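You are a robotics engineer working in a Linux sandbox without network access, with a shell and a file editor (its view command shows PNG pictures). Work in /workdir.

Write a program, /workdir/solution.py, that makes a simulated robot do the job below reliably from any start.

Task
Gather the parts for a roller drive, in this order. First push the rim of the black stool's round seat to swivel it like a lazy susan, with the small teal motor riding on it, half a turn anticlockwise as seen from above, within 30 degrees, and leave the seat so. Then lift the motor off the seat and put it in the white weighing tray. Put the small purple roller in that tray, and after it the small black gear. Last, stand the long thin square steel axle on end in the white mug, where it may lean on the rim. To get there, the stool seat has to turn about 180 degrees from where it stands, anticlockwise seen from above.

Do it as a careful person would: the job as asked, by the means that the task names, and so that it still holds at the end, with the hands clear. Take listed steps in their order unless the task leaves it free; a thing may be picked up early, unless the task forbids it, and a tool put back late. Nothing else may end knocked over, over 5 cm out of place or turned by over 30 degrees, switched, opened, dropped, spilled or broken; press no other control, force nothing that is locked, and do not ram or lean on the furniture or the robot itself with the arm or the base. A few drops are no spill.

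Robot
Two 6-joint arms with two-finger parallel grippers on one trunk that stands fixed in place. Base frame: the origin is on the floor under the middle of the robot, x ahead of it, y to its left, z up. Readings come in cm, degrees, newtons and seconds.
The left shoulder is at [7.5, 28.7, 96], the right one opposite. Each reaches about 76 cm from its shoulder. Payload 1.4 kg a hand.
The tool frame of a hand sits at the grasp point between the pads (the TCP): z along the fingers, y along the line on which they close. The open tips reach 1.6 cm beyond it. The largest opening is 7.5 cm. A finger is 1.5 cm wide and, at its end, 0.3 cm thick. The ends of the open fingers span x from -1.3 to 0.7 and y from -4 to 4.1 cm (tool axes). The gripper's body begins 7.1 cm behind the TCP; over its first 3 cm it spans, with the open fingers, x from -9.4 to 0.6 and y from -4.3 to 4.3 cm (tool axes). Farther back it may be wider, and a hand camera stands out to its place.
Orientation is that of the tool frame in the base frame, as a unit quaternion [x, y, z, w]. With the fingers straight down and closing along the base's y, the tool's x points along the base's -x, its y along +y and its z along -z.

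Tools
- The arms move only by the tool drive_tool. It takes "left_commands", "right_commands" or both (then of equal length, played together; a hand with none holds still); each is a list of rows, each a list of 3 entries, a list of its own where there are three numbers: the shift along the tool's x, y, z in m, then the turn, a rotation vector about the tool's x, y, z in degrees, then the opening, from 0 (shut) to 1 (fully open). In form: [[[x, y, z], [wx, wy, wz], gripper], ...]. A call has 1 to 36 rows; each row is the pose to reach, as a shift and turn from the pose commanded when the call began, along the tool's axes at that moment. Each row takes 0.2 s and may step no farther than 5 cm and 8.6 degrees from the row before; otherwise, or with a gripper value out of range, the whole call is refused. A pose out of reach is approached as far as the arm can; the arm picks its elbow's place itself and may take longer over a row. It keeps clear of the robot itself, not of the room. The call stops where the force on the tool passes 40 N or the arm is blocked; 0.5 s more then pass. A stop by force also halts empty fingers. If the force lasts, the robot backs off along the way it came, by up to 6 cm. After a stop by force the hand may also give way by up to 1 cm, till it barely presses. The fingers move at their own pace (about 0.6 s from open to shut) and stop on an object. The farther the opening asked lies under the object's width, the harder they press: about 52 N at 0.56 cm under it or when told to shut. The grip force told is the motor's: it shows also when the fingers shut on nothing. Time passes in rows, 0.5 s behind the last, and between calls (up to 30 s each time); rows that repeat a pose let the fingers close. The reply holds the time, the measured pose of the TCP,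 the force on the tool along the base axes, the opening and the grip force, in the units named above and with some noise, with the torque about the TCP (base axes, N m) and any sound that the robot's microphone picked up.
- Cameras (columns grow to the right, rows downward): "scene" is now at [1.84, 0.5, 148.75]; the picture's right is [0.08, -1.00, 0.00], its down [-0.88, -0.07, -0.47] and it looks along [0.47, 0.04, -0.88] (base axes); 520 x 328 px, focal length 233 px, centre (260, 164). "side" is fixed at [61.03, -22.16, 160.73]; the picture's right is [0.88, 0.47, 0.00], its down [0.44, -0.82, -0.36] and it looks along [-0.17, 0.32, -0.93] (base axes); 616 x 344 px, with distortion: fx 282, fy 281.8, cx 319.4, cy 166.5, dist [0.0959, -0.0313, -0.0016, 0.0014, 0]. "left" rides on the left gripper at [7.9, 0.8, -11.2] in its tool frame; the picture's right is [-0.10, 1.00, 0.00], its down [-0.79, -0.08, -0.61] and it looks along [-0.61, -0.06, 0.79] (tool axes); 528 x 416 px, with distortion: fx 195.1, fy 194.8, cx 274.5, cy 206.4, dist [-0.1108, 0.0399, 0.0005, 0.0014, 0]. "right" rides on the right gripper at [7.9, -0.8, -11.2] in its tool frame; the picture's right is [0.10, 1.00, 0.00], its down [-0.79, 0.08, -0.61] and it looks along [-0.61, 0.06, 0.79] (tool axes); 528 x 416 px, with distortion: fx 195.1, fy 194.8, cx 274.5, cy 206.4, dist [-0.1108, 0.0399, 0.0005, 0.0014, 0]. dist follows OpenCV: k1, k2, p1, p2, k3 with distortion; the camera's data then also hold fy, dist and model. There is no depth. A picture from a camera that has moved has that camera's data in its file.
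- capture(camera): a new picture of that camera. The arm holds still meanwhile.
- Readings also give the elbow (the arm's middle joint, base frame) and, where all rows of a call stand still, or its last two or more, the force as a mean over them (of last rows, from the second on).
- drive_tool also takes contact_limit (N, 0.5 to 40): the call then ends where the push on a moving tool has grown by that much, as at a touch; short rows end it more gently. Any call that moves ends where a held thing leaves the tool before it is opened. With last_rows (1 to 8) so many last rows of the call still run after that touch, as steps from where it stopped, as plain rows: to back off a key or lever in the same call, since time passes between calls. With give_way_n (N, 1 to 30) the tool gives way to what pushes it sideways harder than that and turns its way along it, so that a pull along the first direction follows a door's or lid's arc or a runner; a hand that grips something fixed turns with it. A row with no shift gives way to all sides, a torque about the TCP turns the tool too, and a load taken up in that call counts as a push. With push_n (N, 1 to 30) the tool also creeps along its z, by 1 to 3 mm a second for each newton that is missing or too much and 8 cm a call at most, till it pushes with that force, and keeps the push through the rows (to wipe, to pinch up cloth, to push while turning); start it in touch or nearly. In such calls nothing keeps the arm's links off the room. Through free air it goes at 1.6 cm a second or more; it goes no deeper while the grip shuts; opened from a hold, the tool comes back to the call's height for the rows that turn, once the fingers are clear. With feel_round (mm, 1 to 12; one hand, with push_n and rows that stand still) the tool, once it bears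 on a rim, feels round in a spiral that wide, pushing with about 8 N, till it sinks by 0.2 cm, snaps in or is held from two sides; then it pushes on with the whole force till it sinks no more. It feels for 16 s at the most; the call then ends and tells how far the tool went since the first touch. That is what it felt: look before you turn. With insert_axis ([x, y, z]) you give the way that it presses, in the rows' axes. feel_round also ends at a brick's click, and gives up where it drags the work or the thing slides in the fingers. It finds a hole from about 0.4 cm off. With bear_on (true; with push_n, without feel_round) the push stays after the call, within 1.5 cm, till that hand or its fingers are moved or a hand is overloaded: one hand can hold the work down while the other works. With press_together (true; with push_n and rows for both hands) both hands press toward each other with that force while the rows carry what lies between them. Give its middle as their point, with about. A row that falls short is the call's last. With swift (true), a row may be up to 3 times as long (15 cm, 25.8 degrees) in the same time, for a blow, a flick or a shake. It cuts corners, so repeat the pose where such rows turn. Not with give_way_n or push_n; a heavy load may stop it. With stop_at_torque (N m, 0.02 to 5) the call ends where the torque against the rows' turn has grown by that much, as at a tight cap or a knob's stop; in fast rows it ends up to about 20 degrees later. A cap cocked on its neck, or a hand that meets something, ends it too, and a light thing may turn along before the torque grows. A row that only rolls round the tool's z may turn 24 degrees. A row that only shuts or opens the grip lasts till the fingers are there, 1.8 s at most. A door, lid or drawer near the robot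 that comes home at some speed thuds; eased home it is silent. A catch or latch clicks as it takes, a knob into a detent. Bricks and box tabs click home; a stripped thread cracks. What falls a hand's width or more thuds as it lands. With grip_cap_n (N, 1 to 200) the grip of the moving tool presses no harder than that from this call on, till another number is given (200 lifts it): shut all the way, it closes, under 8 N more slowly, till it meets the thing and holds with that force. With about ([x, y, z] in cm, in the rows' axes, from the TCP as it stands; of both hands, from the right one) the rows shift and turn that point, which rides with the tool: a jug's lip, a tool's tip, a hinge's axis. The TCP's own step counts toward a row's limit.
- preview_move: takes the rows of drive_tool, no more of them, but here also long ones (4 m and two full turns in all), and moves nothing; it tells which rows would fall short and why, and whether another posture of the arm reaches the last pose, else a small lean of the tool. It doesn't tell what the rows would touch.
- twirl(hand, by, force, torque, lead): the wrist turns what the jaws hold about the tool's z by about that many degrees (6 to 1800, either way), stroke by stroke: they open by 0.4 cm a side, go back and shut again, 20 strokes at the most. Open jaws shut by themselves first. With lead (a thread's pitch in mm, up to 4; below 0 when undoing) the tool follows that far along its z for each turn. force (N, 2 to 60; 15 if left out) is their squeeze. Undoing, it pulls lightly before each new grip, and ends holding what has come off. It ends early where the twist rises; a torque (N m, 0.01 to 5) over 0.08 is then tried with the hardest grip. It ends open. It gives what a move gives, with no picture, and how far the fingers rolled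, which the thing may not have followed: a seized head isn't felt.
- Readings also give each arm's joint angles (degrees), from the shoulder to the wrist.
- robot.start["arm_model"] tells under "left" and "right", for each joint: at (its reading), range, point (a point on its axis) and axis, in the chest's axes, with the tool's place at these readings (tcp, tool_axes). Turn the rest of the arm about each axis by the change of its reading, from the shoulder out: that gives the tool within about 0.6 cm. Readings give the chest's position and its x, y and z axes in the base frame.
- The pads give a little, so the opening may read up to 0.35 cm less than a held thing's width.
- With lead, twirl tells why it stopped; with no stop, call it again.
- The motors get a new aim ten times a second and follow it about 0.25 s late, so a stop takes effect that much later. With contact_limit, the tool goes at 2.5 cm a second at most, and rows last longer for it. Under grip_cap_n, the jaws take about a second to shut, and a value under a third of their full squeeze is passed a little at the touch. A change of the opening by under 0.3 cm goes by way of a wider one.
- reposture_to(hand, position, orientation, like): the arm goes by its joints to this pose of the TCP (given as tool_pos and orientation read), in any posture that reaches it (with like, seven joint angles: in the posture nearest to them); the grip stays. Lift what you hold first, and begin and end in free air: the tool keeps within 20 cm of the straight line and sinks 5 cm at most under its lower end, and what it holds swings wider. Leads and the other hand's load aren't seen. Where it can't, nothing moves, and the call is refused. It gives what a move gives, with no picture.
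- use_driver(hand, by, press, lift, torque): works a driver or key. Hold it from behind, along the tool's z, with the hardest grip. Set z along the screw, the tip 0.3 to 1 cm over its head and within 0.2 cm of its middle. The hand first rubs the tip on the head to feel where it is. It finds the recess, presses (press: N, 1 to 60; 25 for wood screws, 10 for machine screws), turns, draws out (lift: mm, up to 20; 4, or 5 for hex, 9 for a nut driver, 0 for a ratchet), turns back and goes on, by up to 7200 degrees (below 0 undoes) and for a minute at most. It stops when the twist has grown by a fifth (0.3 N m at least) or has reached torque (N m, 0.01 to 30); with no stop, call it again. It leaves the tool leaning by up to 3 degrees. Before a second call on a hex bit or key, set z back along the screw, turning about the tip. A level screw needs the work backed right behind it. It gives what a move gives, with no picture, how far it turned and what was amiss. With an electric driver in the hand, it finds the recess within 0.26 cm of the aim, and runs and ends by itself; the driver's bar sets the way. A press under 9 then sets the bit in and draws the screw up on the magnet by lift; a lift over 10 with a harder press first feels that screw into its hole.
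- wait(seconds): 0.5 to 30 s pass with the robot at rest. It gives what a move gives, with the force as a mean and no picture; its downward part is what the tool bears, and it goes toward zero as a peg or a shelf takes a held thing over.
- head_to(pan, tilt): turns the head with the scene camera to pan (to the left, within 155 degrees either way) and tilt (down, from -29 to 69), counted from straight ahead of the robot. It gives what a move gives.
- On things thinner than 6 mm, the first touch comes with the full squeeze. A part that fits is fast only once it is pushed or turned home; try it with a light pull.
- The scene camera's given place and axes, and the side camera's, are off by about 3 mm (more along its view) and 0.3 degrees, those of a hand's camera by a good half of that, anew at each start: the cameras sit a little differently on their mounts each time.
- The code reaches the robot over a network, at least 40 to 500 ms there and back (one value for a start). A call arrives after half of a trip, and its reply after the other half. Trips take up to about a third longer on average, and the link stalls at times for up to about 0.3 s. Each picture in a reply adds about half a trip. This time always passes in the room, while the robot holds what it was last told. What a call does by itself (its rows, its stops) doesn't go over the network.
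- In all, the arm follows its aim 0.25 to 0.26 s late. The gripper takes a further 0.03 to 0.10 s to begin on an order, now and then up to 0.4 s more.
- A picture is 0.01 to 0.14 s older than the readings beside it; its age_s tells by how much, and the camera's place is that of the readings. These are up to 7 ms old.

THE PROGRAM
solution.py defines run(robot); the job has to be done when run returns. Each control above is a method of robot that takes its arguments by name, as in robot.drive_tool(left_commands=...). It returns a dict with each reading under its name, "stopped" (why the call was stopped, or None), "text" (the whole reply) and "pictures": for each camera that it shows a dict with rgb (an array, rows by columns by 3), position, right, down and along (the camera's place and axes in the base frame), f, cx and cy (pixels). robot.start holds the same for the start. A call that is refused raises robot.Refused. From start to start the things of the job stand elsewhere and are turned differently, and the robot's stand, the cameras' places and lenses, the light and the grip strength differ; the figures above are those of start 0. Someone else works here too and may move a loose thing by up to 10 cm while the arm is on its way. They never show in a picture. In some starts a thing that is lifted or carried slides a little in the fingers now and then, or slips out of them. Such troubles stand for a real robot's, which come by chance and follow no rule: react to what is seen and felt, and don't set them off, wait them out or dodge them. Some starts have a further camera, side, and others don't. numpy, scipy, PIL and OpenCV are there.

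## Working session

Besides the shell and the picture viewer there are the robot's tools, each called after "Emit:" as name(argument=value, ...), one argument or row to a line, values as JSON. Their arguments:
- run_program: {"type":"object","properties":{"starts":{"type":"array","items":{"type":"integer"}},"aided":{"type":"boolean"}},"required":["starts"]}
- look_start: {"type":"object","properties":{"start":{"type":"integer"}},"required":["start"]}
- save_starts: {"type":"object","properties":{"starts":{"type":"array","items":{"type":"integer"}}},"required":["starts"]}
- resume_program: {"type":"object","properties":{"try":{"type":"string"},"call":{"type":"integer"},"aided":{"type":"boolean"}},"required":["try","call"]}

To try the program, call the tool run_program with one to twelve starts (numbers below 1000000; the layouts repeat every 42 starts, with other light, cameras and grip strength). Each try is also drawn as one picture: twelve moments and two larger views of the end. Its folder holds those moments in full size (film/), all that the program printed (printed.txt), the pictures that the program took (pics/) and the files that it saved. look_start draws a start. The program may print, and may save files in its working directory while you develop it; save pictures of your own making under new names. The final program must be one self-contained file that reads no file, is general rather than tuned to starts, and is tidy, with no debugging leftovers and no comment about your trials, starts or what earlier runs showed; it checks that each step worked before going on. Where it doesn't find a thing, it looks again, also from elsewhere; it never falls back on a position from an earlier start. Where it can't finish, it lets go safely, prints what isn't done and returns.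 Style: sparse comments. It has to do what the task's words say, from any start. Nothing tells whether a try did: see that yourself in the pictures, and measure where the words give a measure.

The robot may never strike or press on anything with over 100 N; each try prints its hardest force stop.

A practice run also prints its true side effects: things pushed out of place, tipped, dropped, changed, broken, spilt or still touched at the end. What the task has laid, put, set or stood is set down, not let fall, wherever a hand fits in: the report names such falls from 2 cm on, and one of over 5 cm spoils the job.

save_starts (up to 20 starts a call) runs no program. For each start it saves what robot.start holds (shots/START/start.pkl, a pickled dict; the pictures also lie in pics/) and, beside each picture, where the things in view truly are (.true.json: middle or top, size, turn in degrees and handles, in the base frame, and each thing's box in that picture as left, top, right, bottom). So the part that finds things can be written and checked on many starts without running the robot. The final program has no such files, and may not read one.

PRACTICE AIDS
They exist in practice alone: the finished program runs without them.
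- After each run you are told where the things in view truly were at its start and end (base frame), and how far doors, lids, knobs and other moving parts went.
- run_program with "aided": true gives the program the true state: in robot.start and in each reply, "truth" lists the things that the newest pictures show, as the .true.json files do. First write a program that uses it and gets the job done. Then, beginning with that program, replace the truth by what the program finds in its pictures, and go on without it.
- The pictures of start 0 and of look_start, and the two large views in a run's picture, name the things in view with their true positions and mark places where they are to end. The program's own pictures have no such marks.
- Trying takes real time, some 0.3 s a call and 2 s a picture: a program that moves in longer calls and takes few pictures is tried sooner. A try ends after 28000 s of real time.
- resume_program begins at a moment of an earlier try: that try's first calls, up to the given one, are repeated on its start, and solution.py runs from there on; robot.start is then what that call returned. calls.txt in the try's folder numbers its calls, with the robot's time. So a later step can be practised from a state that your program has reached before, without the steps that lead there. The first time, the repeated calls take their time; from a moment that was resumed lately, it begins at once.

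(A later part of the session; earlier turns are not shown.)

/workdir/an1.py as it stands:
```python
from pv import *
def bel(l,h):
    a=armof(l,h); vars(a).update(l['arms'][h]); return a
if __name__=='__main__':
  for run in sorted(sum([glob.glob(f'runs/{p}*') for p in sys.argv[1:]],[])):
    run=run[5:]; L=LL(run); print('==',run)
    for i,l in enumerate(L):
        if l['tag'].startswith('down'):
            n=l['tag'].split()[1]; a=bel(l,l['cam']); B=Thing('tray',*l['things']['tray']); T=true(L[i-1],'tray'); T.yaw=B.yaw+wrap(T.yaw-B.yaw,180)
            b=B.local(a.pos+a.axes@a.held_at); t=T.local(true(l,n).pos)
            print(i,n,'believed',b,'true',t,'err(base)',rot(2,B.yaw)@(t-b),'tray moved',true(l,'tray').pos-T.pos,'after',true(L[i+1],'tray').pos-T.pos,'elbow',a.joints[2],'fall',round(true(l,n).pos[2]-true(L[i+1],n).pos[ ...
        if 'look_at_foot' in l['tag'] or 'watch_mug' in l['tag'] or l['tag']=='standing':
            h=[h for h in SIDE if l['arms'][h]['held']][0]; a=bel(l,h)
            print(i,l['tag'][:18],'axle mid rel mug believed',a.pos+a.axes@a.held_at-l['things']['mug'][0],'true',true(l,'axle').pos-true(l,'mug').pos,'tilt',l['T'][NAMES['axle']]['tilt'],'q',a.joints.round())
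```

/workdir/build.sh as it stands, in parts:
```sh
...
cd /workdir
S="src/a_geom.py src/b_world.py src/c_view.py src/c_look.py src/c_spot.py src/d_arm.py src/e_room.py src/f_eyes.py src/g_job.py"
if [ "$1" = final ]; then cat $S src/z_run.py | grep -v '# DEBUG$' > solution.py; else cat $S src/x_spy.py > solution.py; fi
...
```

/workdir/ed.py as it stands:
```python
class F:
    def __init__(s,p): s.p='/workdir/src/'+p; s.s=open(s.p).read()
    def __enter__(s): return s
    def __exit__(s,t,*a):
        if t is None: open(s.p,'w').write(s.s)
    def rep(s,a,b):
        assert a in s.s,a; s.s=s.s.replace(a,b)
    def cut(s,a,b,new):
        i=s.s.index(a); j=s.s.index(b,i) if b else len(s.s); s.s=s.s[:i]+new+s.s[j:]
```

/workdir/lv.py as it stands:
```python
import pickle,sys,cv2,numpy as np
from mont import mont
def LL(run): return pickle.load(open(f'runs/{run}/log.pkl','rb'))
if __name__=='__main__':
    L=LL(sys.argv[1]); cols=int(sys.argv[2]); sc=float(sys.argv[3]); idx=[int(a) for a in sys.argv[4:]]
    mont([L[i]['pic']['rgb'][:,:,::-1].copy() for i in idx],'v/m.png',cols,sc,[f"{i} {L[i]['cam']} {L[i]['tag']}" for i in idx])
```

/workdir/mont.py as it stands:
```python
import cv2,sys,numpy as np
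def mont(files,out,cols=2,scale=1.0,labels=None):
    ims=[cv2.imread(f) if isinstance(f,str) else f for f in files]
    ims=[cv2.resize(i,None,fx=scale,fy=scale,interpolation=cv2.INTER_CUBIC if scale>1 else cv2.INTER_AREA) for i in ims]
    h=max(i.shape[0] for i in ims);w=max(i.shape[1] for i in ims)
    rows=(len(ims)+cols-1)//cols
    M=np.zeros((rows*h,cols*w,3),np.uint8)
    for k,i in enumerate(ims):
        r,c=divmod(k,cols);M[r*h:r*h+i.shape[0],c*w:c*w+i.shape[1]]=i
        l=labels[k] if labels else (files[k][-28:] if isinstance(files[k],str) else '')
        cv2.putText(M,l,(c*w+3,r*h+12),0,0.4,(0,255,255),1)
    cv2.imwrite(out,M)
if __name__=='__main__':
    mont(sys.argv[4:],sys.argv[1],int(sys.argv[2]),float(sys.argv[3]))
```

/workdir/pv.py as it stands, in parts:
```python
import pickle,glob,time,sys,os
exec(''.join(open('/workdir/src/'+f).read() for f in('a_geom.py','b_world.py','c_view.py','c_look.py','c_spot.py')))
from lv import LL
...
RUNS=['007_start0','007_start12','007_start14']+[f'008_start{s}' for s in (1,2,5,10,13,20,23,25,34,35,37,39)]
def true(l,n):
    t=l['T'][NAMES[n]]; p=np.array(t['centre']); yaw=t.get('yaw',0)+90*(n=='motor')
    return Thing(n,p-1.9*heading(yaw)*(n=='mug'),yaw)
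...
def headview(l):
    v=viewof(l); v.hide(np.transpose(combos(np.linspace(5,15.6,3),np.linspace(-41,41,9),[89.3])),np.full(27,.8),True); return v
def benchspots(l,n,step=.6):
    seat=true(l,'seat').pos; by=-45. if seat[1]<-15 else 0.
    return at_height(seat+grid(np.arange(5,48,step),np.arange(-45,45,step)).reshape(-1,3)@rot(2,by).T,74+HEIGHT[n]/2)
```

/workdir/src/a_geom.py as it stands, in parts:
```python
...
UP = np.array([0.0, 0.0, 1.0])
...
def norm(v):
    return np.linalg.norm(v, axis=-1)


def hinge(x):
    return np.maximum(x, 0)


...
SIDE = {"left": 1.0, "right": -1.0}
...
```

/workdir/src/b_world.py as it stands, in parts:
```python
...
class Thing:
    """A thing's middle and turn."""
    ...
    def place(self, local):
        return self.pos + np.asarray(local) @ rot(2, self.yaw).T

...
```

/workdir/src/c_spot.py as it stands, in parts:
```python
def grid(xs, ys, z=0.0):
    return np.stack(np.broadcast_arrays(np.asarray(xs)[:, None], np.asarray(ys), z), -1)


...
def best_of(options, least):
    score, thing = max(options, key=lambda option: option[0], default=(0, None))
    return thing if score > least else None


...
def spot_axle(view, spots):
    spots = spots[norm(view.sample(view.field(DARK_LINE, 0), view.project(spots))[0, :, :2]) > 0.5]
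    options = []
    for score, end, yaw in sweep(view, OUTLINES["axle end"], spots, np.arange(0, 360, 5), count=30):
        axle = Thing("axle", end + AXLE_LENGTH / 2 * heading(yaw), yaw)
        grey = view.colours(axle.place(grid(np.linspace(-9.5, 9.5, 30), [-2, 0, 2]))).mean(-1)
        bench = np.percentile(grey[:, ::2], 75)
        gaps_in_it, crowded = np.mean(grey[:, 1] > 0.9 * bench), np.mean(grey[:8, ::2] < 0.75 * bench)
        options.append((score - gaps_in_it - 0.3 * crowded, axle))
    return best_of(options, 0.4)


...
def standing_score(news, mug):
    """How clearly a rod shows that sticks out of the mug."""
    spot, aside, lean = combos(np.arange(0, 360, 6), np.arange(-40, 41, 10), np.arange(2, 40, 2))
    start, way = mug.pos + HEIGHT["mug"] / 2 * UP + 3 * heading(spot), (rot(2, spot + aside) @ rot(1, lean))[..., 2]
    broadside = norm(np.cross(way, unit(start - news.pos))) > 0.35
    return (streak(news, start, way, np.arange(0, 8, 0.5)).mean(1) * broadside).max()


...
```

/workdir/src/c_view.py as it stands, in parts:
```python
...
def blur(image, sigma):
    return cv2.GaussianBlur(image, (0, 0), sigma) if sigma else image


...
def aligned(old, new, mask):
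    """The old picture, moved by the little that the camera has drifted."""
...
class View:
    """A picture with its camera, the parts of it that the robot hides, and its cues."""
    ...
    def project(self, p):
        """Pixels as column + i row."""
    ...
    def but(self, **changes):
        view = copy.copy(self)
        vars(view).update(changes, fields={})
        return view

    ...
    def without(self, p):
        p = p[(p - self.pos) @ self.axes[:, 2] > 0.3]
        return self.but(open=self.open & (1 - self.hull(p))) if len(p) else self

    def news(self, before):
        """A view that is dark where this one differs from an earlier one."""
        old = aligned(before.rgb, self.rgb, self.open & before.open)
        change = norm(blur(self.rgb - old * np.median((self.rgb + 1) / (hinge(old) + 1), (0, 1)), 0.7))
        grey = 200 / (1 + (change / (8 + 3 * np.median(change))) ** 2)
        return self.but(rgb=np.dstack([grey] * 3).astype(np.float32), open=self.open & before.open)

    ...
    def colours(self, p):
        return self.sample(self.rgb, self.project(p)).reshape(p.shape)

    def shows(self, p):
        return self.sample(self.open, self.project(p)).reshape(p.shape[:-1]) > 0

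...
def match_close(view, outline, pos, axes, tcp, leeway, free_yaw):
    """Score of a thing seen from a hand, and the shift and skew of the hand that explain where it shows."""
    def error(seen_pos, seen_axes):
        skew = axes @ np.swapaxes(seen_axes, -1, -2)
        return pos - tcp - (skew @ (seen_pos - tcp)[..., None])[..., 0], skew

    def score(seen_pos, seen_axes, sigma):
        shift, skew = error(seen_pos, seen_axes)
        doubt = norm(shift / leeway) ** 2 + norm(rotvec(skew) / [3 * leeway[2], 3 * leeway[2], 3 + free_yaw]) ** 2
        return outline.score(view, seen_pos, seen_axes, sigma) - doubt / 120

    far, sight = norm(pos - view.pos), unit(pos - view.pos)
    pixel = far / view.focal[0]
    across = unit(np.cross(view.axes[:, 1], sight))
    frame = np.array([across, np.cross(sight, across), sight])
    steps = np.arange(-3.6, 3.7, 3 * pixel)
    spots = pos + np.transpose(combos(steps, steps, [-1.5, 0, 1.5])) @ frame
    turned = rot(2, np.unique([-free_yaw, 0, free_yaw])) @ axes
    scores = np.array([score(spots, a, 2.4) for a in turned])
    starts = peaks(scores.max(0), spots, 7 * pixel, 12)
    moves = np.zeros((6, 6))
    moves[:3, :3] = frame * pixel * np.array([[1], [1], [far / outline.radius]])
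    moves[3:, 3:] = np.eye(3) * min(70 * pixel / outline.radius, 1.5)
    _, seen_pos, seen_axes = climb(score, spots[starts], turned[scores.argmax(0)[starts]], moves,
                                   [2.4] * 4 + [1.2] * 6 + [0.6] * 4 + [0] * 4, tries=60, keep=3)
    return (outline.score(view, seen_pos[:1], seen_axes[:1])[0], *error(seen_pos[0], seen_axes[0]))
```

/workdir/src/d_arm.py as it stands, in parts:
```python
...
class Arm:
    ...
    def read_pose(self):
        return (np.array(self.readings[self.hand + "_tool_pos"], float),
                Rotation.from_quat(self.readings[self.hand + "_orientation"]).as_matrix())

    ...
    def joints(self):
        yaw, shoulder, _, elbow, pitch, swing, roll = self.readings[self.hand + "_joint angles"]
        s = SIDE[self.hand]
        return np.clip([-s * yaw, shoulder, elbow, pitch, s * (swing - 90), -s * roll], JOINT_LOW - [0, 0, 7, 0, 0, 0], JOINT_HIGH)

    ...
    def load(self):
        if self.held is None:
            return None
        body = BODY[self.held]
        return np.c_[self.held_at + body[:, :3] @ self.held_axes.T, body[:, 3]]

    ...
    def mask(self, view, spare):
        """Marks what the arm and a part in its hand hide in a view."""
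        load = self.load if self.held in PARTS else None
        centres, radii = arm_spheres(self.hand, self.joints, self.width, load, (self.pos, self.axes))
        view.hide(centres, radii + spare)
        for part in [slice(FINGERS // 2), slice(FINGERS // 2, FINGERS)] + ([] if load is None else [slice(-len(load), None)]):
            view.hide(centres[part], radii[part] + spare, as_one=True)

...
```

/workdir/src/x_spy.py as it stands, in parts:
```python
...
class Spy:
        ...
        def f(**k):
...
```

```bash
cd /workdir && cat > mv.py <<'EOF'
from an1 import *
run,h,a,b=sys.argv[1],sys.argv[2],int(sys.argv[3]),int(sys.argv[4])
for m in pickle.load(open(f'runs/{run}/moves.pkl','rb')):
    if a<=m['n']<=b:
        A=bel(m,h); k=m['k'].get(h+'_commands'); goal=A.aim[0]+A.aim[1]@k[-1][0]*100+A.shift if k else None
        print(m['n'],[t for t in m['tag'] if t not in('drive','run_through','line')][:3],'pos',A.pos,'cmd',goal,'F',m['r'][h+'_contact_force'],'w',A.width,'q',A.joints.round())
EOF
python3 mv.py 012_start13 left 153 171; python3 mv.py 012_start1 left 170 200;  python3 lv.py 012_start13 3 1.0 32 33 34 35 36 14
```

```text
153 ['follow', 'travel', 'go'] pos [69.05  9.85 87.89] cmd [68.91  9.48 87.21] F [0.1, 0.2, 1.7] w 3.84 q [-18.  62.  45.  27.  -9.  54.]
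155 ['follow', 'travel', 'go'] pos [72.52  8.17 85.17] cmd [72.3   7.94 83.91] F [0.9, -0.4, 2.8] w 3.84 q [-19.  67.  46.   9. -13.  46.]
157 ['settle', 'put_in_tray:gear', 'gather:gear'] pos [72.18  8.37 82.05] cmd [72.26  8.32 81.92] F [3.3, -1.7, 0.9] w 3.84 q [-18.  68.  50.   5. -14.  45.]
158 ['settle', 'put_in_tray:gear', 'gather:gear'] pos [73.    8.08 79.93] cmd [72.26  8.32 77.42] F [-10.6, 3.9, 3.5] w 3.84 q [-18.  71.  52.  -3. -14.  45.]
159 ['settle', 'put_in_tray:gear', 'gather:gear'] pos [73.52  7.94 79.86] cmd [71.53  8.56 75.62] F [9.1, -3.0, 2.4] w 3.84 q [-18.  71.  54. -10. -14.  45.]
160 ['settle', 'put_in_tray:gear', 'gather:gear'] pos [72.69  8.25 79.89] cmd [70.46  8.94 75.62] F [6.0, -2.4, 1.8] w 3.84 q [-18.  68.  61. -15. -14.  45.]
161 ['settle', 'put_in_tray:gear', 'gather:gear'] pos [72.68  8.3  79.87] cmd [70.46  9.01 75.62] F [7.4, -3.3, 2.0] w 3.84 q [-18.  68.  61. -15. -14.  45.]
162 ['settle', 'put_in_tray:gear', 'gather:gear'] pos [72.68  8.3  79.86] cmd [70.46  9.03 75.62] F [7.2, -2.5, 2.1] w 3.84 q [-18.  68.  61. -15. -14.  45.]
163 ['lower', 'put_in_tray:gear', 'gather:gear'] pos [72.64  8.3  79.73] cmd [70.46  9.03 74.42] F [-6.1, 1.2, 5.4] w 3.84 q [-18.  68.  61. -15. -14.  45.]
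165 ['set_grip', 'release', 'let_go:gear'] pos [72.79  8.35 79.95] cmd [70.46  9.03 74.42] F [-1.5, 0.4, 5.3] w 4.62 q [-18.  68.  61. -15. -14.  45.]
166 ['settle', 'put_in_tray:gear', 'gather:gear'] pos [70.36  9.15 81.1 ] cmd [70.46  9.03 82.42] F [3.1, -0.6, -1.8] w 4.65 q [-18.  63.  62.  -2. -14.  45.]
167 ['settle', 'put_in_tray:gear', 'gather:gear'] pos [72.44  8.37 83.86] cmd [72.37  8.2  83.23] F [-9.6, 3.5, -0.2] w 4.65 q [-18.  66.  50.   5. -14.  45.]
168 ['settle', 'put_in_tray:gear', 'gather:gear'] pos [72.47  8.28 82.36] cmd [72.19  8.16 81.29] F [5.2, -1.5, 1.0] w 4.65 q [-18.  68.  51.   3. -14.  45.]
169 ['put_in_tray:gear', 'gather:gear'] pos [70.52  9.33 84.73] cmd [70.58  9.35 85.91] F [12.2, -4.5, -1.6] w 4.65 q [-18.  60.  60.   4. -14.  45.]
171 ['follow', 'travel', 'go'] pos [67.36 10.48 87.08] cmd [67.65 10.69 88.22] F [-3.9, 0.5, -2.8] w 5.04 q [-13.  58.  52.  30.  -7. -82.]
170 ['settle', 'pick:gear', 'gather:gear'] pos [57.3  13.9  76.34] cmd [57.27 13.91 76.06] F [2.0, -2.1, -0.5] w 6.36 q [-22.  73.  37.  63.  30. -78.]
171 ['lower', 'pick:gear', 'gather:gear'] pos [57.47 13.86 75.72] cmd [57.27 13.91 74.86] F [0.0, 0.0, 0.9] w 6.36 q [-22.  74.  39.  61.  30. -78.]
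172 ['lower', 'pick:gear', 'gather:gear'] pos [57.47 13.83 75.63] cmd [57.27 13.91 74.06] F [-4.8, 2.0, 3.3] w 6.36 q [-22.  74.  39.  61.  30. -78.]
173 ['set_grip', 'pick:gear', 'gather:gear'] pos [57.26 13.95 75.55] cmd [57.27 13.91 74.06] F [1.0, -1.3, 5.3] w 3.83 q [-22.  74.  38.  62.  30. -77.]
175 ['settle', 'pick:gear', 'gather:gear'] pos [56.64 14.04 77.58] cmd [57.07 13.61 78.58] F [0.1, 0.7, -2.3] w 3.83 q [-22.  73.  36.  67.  30. -77.]
176 ['settle', 'pick:gear', 'gather:gear'] pos [57.49 13.52 79.76] cmd [57.22 13.22 79.01] F [-8.3, 5.6, -0.4] w 3.83 q [-22.  73.  30.  70.  30. -78.]
177 ['settle', 'pick:gear', 'gather:gear'] pos [57.46 13.07 78.18] cmd [57.34 13.   77.39] F [-7.1, 4.0, 1.7] w 3.83 q [-23.  75.  29.  69.  30. -78.]
178 ['pick:gear', 'gather:gear'] pos [55.67 11.92 80.22] cmd [55.94 11.52 80.96] F [0.4, 0.6, -1.5] w 3.83 q [-25.  72.  30.  74.  30. -80.]
180 ['follow', 'travel', 'go'] pos [68.2  11.46 85.91] cmd [68.41 11.53 86.87] F [3.0, -1.5, -0.6] w 3.83 q [-22.  65.  43.  26.  27. -24.]
182 ['follow', 'travel', 'go'] pos [72.47 11.88 84.04] cmd [72.46 11.96 83.7 ] F [8.4, -2.8, -1.1] w 3.83 q [-19.  77.  29.  21.  23. -24.]
184 ['settle', 'put_in_tray:gear', 'gather:gear'] pos [72.35 11.8  82.14] cmd [72.5  11.94 81.7 ] F [3.6, -1.5, 0.8] w 3.83 q [-19.  77.  32.  17.  22. -24.]
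185 ['settle', 'put_in_tray:gear', 'gather:gear'] pos [72.5  12.07 81.96] cmd [72.65 12.08 81.26] F [-5.3, 0.8, 0.9] w 3.83 q [-18.  77.  32.  17.  22. -24.]
186 ['settle', 'put_in_tray:gear', 'gather:gear'] pos [72.59 11.94 81.61] cmd [72.65 11.95 81.01] F [-0.4, -0.8, 0.8] w 3.83 q [-18.  78.  31.  17.  22. -24.]
187 ['settle', 'put_in_tray:gear', 'gather:gear'] pos [72.73 11.98 79.04] cmd [72.65 11.95 78.44] F [-15.2, 5.1, 2.9] w 3.83 q [-18.  82.  30.  14.  22. -24.]
188 ['settle', 'put_in_tray:gear', 'gather:gear'] pos [72.79 11.9  78.27] cmd [72.65 11.95 77.44] F [-7.9, 3.1, 0.4] w 3.83 q [-18.  83.  30.  13.  22. -24.]
189 ['settle', 'put_in_tray:gear', 'gather:gear'] pos [72.96 11.84 78.25] cmd [72.36 11.99 77.31] F [7.5, -3.8, -0.3] w 3.83 q [-18.  81.  33.   9.  22. -24.]
190 ['settle', 'put_in_tray:gear', 'gather:gear'] pos [72.73 11.93 78.2 ] cmd [71.9  12.09 77.2 ] F [12.9, -4.7, -1.1] w 3.83 q [-18.  79.  38.   6.  22. -24.]
192 ['set_grip', 'release', 'let_go:gear'] pos [72.56 11.91 78.19] cmd [71.9  12.09 77.2 ] F [1.4, -1.0, 0.4] w 4.62 q [-18.  79.  40.   6.  22. -24.]
193 ['settle', 'put_in_tray:gear', 'gather:gear'] pos [71.65 12.25 80.67] cmd [71.9  12.09 82.2 ] F [-4.2, 1.2, -0.8] w 4.62 q [-18.  75.  39.  13.  22. -24.]
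194 ['settle', 'put_in_tray:gear', 'gather:gear'] pos [72.78 11.75 84.48] cmd [72.56 11.84 83.22] F [-7.9, 2.6, 1.4] w 4.62 q [-19.  76.  30.  19.  22. -24.]
195 ['settle', 'put_in_tray:gear', 'gather:gear'] pos [72.69 11.88 81.79] cmd [72.47 11.97 80.46] F [1.0, -0.3, 2.1] w 4.62 q [-18.  78.  32.  15.  22. -24.]
196 ['put_in_tray:gear', 'gather:gear'] pos [70.17 11.88 84.42] cmd [70.44 11.61 85.61] F [11.5, -3.1, -2.0] w 4.62 q [-19.  67.  47.  14.  22. -24.]
198 ['follow', 'travel', 'go'] pos [67.16 11.88 86.52] cmd [67.24 11.53 87.28] F [12.3, -4.6, -0.3] w 5.02 q [-24.  65.  44.  37.  16. 100.]
199 ['follow', 'travel', 'go'] pos [67.04 11.11 86.45] cmd [67.15 10.68 87.42] F [-0.5, 0.8, -2.0] w 5.02 q [-24.  65.  44.  39.  16. 110.]
```

View /workdir/v/m.png

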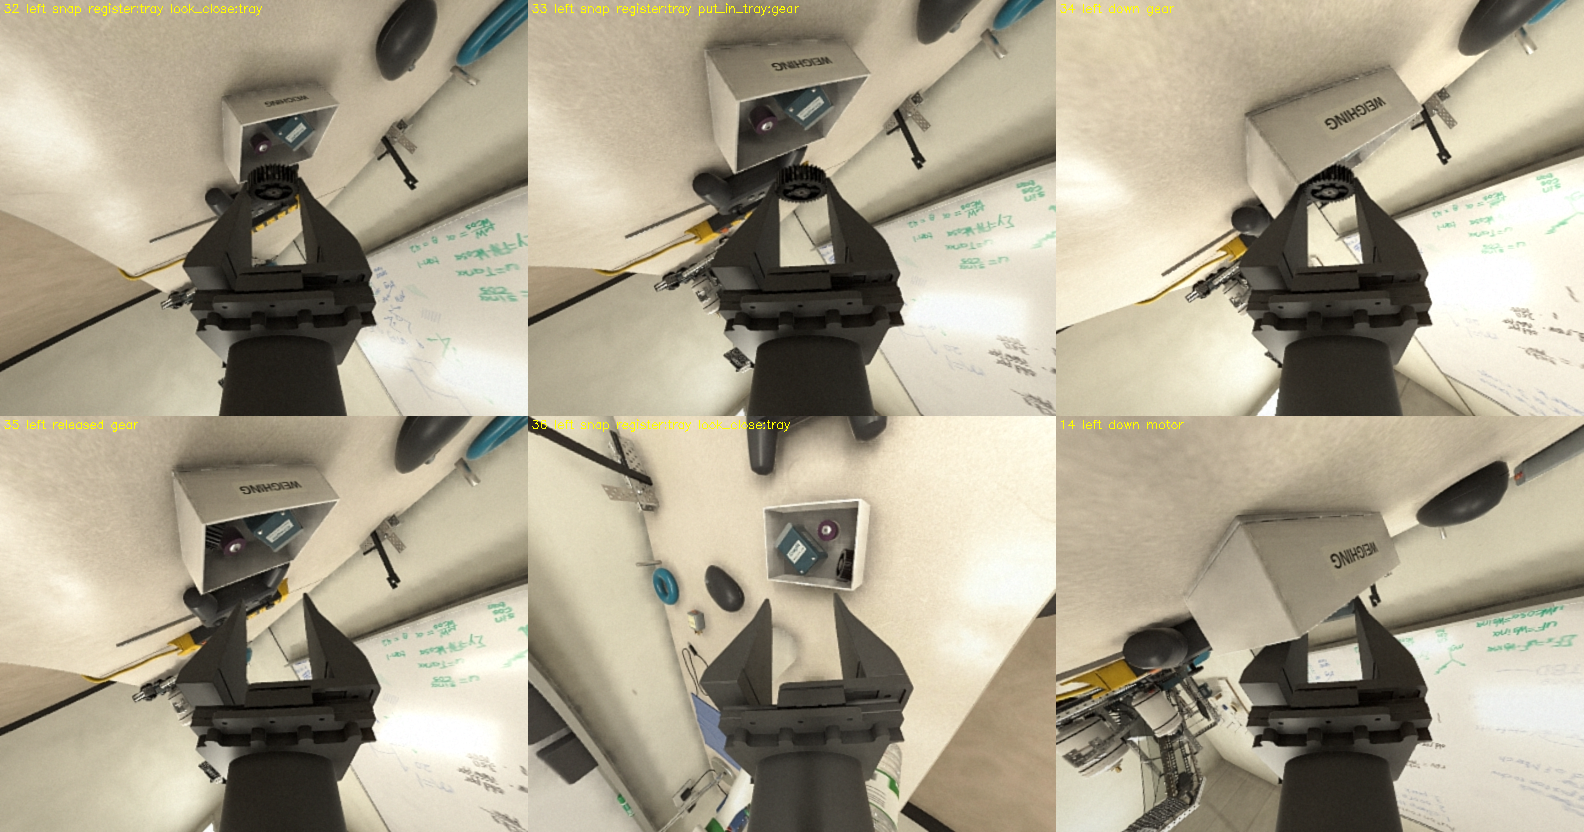

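```bash
cd /workdir && cat > t15.py <<'EOF'
from an1 import *
def snapof(l,after=None):
    v=View(l['pic']); c=l['cam']; A={h:bel(l,h) for h in SIDE}
    if c in A:
        a=A[c]; v=v.but(pos=a.pos+a.skew@(v.pos-a.read_pose()[0]),axes=a.skew@v.axes)
    else: v=v.without(grid([5,16.2],np.linspace(-41.5,41.5,9),89.3).reshape(-1,3))
    for h,a in A.items(): a.mask(v,.2 if h==c else 1.)
    if after is not None and c in A:
        a=A[c]; a.shift,a.skew=after['arms'][c]['shift'],after['arms'][c]['skew']; w=View(l['pic'])
        v=v.but(pos=a.pos+a.skew@(w.pos-a.read_pose()[0]),axes=a.skew@w.axes)
    return v
def crop(v,p,half=60,size=300):
    c=v.project(p); k=size/2/half
    return cv2.warpAffine(np.clip(v.rgb[:,:,::-1]*(.7+.3*v.open[...,None]),0,255).astype('u1'),np.array([[k,0,size/2-k*c.real],[0,k,size/2-k*c.imag]]),(size,size),flags=cv2.INTER_CUBIC)
if __name__=='__main__':
  ims=[]
  for run in sorted(sum([glob.glob(f'runs/{p}*') for p in sys.argv[1:]],[])):
    L=LL(run[5:]); b=[i for i,l in enumerate(L) if 'watch_mug' in l['tag'] and l['cam']=='scene']; a=[i for i,l in enumerate(L) if 'sees_standing' in l['tag'] and l['cam']=='scene']
    if not a: continue
    a,b=a[0],[i for i in b if i<a[0]][-1]; mug=Thing('mug',*L[a]['things']['mug'])
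    for k in (1,0):
        old,new=snapof(L[b-k],L[b]),snapof(L[a-k],L[a]); n=new.news(old)
        print(run,L[a-k]['cam'],np.array([standing_score(v,mug) for v in (n,new,old)]))
        ims+=[crop(v,mug.pos+7*UP,70 if k else 25,250) for v in (old,new,n)]
  mont(ims[:36],'v/m.png',6,1)
EOF
python3 t15.py 012
```

```text
runs/012_start0 right [0.72 0.15 0.07]
runs/012_start0 scene [0.61 0.12 0.14]
runs/012_start1 right [0.56 0.23 0.06]
runs/012_start1 scene [0.08 0.13 0.19]
runs/012_start13 right [0.22 0.09 0.13]
runs/012_start13 scene [0.14 0.14 0.1 ]
runs/012_start14 left [0.59 0.02 0.01]
runs/012_start14 scene [0.   0.09 0.  ]
```

View /workdir/v/m.png

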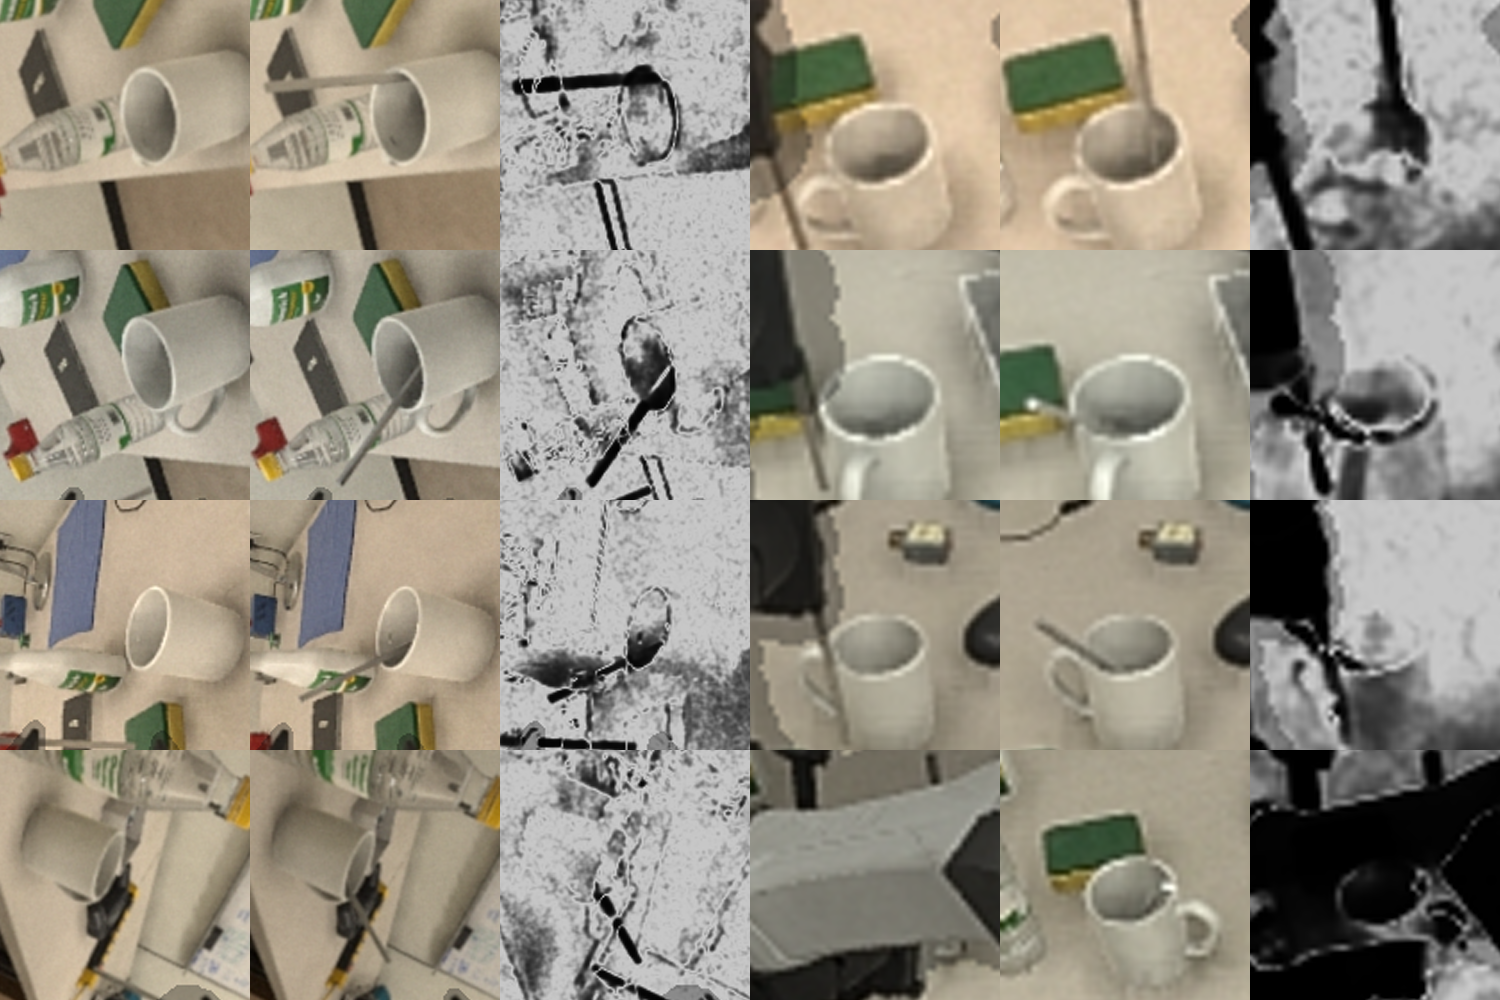

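```bash
cd /workdir && cat > e2.py <<'EOF'
from ed import F
with F('c_view.py') as f:
    f.rep('''        """A view that is dark where this one differs from an earlier one."""
        old = aligned(before.rgb, self.rgb, self.open & before.open)
        change = norm(blur(self.rgb - old * np.median((self.rgb + 1) / (hinge(old) + 1), (0, 1)), 0.7))
''','''        """A view that is dark where this one differs from an earlier one by more than light and shade."""
        old, new = hinge(aligned(before.rgb, self.rgb, self.open & before.open)) + 5, self.rgb + 5
        light = cv2.medianBlur(np.clip(128 * new / old + 0.5, 0, 255).astype(np.uint8), 17) / np.float32(128)
        change = norm(blur(new - old * light, 0.7))
''')
    f.rep('steps = np.arange(-3.6, 3.7, 3 * pixel)','span = max(3.6, 0.16 * far)\n    steps = np.arange(-span, span + pixel, 3 * pixel)')
EOF
python3 e2.py; python3 t15.py 012
cat > t16.py <<'EOF'
from t15 import *
import pv
def bo(options,least):
    return sorted(options,key=lambda o:-o[0])
pv.best_of=bo
for run in RUNS+['012_start0','012_start1','012_start13','012_start14']:
    L=LL(run); idx=[i for i,l in enumerate(L) if l['cam']=='scene']
    for i in [idx[1],idx[-1]]+([56,57] if run=='012_start13' else []):
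        l=L[i]; v=headview(l); s=benchspots(l,'axle'); o=spot_axle(v,s[v.shows(s)]); t=true(l,'axle')
        tr=[a for a,b in o if norm(b.pos-t.pos)<2.5]; fa=[(round(a,2),b.pos,round(b.yaw)) for a,b in o if norm(b.pos-t.pos)>6]
        print(run,i,'true',np.round(tr[:1],2),'false',fa[:1])
EOF
OMP_NUM_THREADS=1 python3 t16.py
```

```text
runs/012_start0 right [0.65 0.15 0.07]
runs/012_start0 scene [0.53 0.12 0.14]
runs/012_start1 right [0.54 0.23 0.06]
runs/012_start1 scene [0.15 0.13 0.19]
runs/012_start13 right [0.48 0.09 0.13]
runs/012_start13 scene [0.28 0.14 0.1 ]
runs/012_start14 left [0.57 0.02 0.01]
runs/012_start14 scene [0.   0.09 0.  ]
007_start0 1 true [0.58] false [(np.float64(0.33), array([ 82.49, -25.11,  74.3 ]), -158)]
007_start0 50 true [] false [(np.float64(0.42), array([ 54.61, -34.83,  74.3 ]), 179)]
007_start12 1 true [0.66] false [(np.float64(0.32), array([ 80.55, -31.52,  74.3 ]), 22)]
007_start12 33 true [0.45] false [(np.float64(0.25), array([ 85.45, -23.5 ,  74.3 ]), -160)]
007_start14 1 true [0.56] false [(np.float64(0.33), array([ 48.13, -76.59,  74.3 ]), -22)]
007_start14 42 true [] false [(np.float64(0.26), array([ 40.52, -77.59,  74.3 ]), -50)]
008_start1 1 true [0.73] false [(np.float64(0.33), array([ 84.1 , -20.63,  74.3 ]), -157)]
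008_start1 53 true [] false [(np.float64(0.72), array([78.6 , 26.48, 74.3 ]), -160)]
008_start2 1 true [0.72] false [(np.float64(0.36), array([ 86.39, -20.22,  74.3 ]), -158)]
008_start2 52 true [] false [(np.float64(0.45), array([ 59.29, -29.72,  74.3 ]), 179)]
008_start5 1 true [0.76] false [(np.float64(0.34), array([ 84.44, -20.85,  74.3 ]), 22)]
008_start5 52 true [] false [(np.float64(0.35), array([ 84.45, -20.85,  74.3 ]), 20)]
008_start10 1 true [0.6] false [(np.float64(0.45), array([ 84.31, -19.74,  74.3 ]), -163)]
008_start10 52 true [] false [(np.float64(0.43), array([ 84.28, -19.73,  74.3 ]), -163)]
008_start13 1 true [0.72] false [(np.float64(0.33), array([ 82.49, -20.11,  74.3 ]), -158)]
008_start13 65 true [0.72] false [(np.float64(0.34), array([ 82.47, -20.13,  74.3 ]), -158)]
008_start20 1 true [0.64] false [(np.float64(0.32), array([ 86.34, -29.53,  74.3 ]), -158)]
008_start20 58 true [] false [(np.float64(0.4), array([ 60.14, -39.23,  74.3 ]), -180)]
008_start23 1 true [0.73] false [(np.float64(0.36), array([ 86.73, -29.91,  74.3 ]), -158)]
008_start23 62 true [] false [(np.float64(0.37), array([ 86.71, -29.94,  74.3 ]), -158)]
008_start25 1 true [0.7] false [(np.float64(0.33), array([ 82.28, -25.26,  74.3 ]), -158)]
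008_start25 52 true [] false [(np.float64(0.35), array([ 82.27, -25.25,  74.3 ]), -158)]
008_start34 1 true [0.7] false [(np.float64(0.32), array([ 47.9 , -75.87,  74.3 ]), -19)]
008_start34 49 true [] false [(np.float64(0.22), array([ 39.63, -72.41,  74.3 ]), -27)]
008_start35 1 true [0.68] false [(np.float64(0.41), array([ 75.13, -22.64,  74.3 ]), 21)]
008_start35 52 true [] false [(np.float64(0.44), array([ 54.45, -29.9 ,  74.3 ]), 180)]
008_start37 1 true [0.68] false [(np.float64(0.33), array([ 88.95, -19.72,  74.3 ]), -164)]
008_start37 51 true [] false [(np.float64(0.41), array([ 59.43, -29.82,  74.3 ]), 179)]
008_start39 1 true [0.74] false [(np.float64(0.35), array([ 52.23, -67.31,  74.3 ]), -23)]
008_start39 51 true [] false [(np.float64(0.31), array([ 56.76, -70.63,  74.3 ]), 155)]
012_start0 1 true [0.6] false [(np.float64(0.33), array([ 79.8, -26.2,  74.3]), 23)]
012_start0 54 true [] false [(np.float64(0.31), array([72.2 , 24.13, 74.3 ]), -166)]
012_start1 1 true [0.76] false [(np.float64(0.41), array([ 75.03, -22.46,  74.3 ]), 21)]
012_start1 53 true [] false [(np.float64(0.39), array([ 49.17, -29.63,  74.3 ]), 179)]
012_start13 1 true [0.72] false [(np.float64(0.33), array([ 82.37, -20.23,  74.3 ]), -158)]
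012_start13 67 true [] false [(np.float64(0.49), array([ 54.38, -29.64,  74.3 ]), 180)]
012_start13 56 true [] false [(np.float64(0.44), array([ 55.22, -29.76,  74.3 ]), 180)]
012_start13 57 true [] false [(np.float64(0.51), array([ 55.01, -29.63,  74.3 ]), 179)]
012_start14 1 true [0.65] false [(np.float64(0.33), array([ 42.2 , -75.89,  74.3 ]), -35)]
012_start14 59 true [] false [(np.float64(0.35), array([ 36.63, -71.84,  74.3 ]), 151)]
```

```bash
cd /workdir && cat > e3.py <<'EOF'
from ed import F
with F('c_spot.py') as f:
    f.cut('''        grey = view.colours(axle.place(grid(''','''    return best_of(options, 0.4)''','''        colours = view.colours(axle.place(grid(np.linspace(-9.5, 9.5, 30), [-2, -0.9, 0, 0.9, 2])))
        colours /= np.percentile(colours[:, ::4], 75, axis=(0, 1)) + 1
        grey = colours.mean(-1)
        broken, crowded = np.mean(grey[:, 2] > 0.9), np.mean(grey[:8, ::4] < 0.75)
        tinted = np.mean(np.ptp(colours[:, 1:4], axis=-1).max(1) > 0.25)
        options.append((score - broken - 0.3 * crowded - 0.5 * tinted, axle))
''')
EOF
python3 e3.py; OMP_NUM_THREADS=1 python3 t16.py | sed 's/np.float64//; s/array//'
```

```text
007_start0 1 true [0.58] false [((0.33), ([ 82.49, -25.11,  74.3 ]), -158)]
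007_start0 50 true [] false [((0.33), ([ 82.44, -25.1 ,  74.3 ]), -158)]
007_start12 1 true [0.66] false [((0.31), ([ 86.91, -29.  ,  74.3 ]), -159)]
007_start12 33 true [0.45] false [((0.25), ([ 85.45, -23.5 ,  74.3 ]), -160)]
007_start14 1 true [0.56] false [((0.27), ([ 48.13, -76.59,  74.3 ]), -22)]
007_start14 42 true [] false [((0.1), ([ 47.81, -76.5 ,  74.3 ]), 149)]
008_start1 1 true [0.73] false [((0.3), ([ 81.53, -19.86,  74.3 ]), -158)]
008_start1 53 true [] false [((0.72), ([78.59, 26.46, 74.3 ]), -160)]
008_start2 1 true [0.72] false [((0.36), ([ 86.39, -20.22,  74.3 ]), -158)]
008_start2 52 true [] false [((0.36), ([ 86.88, -19.98,  74.3 ]), -158)]
008_start5 1 true [0.76] false [((0.31), ([ 87.35, -19.63,  74.3 ]), -158)]
008_start5 52 true [] false [((0.33), ([ 84.45, -20.85,  74.3 ]), 20)]
008_start10 1 true [0.6] false [((0.3), ([ 81.33, -20.78,  74.3 ]), 28)]
008_start10 52 true [] false [((0.3), ([ 81.22, -20.74,  74.3 ]), 28)]
008_start13 1 true [0.72] false [((0.33), ([ 82.49, -20.11,  74.3 ]), -158)]
008_start13 65 true [0.72] false [((0.34), ([ 82.47, -20.13,  74.3 ]), -158)]
008_start20 1 true [0.64] false [((0.32), ([ 86.34, -29.53,  74.3 ]), -158)]
008_start20 58 true [] false [((0.33), ([ 86.34, -29.48,  74.3 ]), -158)]
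008_start23 1 true [0.73] false [((0.36), ([ 86.73, -29.91,  74.3 ]), -158)]
008_start23 62 true [] false [((0.37), ([ 86.71, -29.94,  74.3 ]), -158)]
008_start25 1 true [0.7] false [((0.33), ([ 82.28, -25.26,  74.3 ]), -158)]
008_start25 52 true [] false [((0.35), ([ 82.27, -25.25,  74.3 ]), -158)]
008_start34 1 true [0.7] false [((0.3), ([ 47.9 , -75.87,  74.3 ]), -19)]
008_start34 49 true [] false [((0.13), ([ 51.55, -66.73,  74.3 ]), 135)]
008_start35 1 true [0.68] false [((0.29), ([ 81.2 , -20.22,  74.3 ]), -158)]
008_start35 52 true [] false [((0.3), ([ 81.75, -19.96,  74.3 ]), -158)]
008_start37 1 true [0.68] false [((0.29), ([ 86.57, -20.16,  74.3 ]), -158)]
008_start37 51 true [] false [((0.3), ([ 86.54, -20.12,  74.3 ]), -158)]
008_start39 1 true [0.74] false [((0.33), ([ 56.99, -61.3 ,  74.3 ]), 146)]
008_start39 51 true [] false [((0.31), ([87.77, -5.83, 74.3 ]), 0)]
012_start0 1 true [0.6] false [((0.32), ([ 79.8, -26.2,  74.3]), 23)]
012_start0 54 true [] false [((0.31), ([72.2 , 24.13, 74.3 ]), -166)]
012_start1 1 true [0.76] false [((0.32), ([ 81.27, -19.93,  74.3 ]), -158)]
012_start1 53 true [] false [((0.32), ([80.99,  7.17, 74.3 ]), -84)]
012_start13 1 true [0.72] false [((0.33), ([ 82.37, -20.23,  74.3 ]), -158)]
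012_start13 67 true [] false [((0.32), ([ 82.1 , -20.05,  74.3 ]), -158)]
012_start13 56 true [] false [((0.33), ([ 82.35, -20.23,  74.3 ]), -159)]
012_start13 57 true [] false [((0.32), ([ 82.08, -20.02,  74.3 ]), -158)]
012_start14 1 true [0.65] false [((0.22), ([ 47.46, -68.18,  74.3 ]), 145)]
012_start14 59 true [] false [((0.29), ([ 42.81, -74.85,  74.3 ]), -28)]
```

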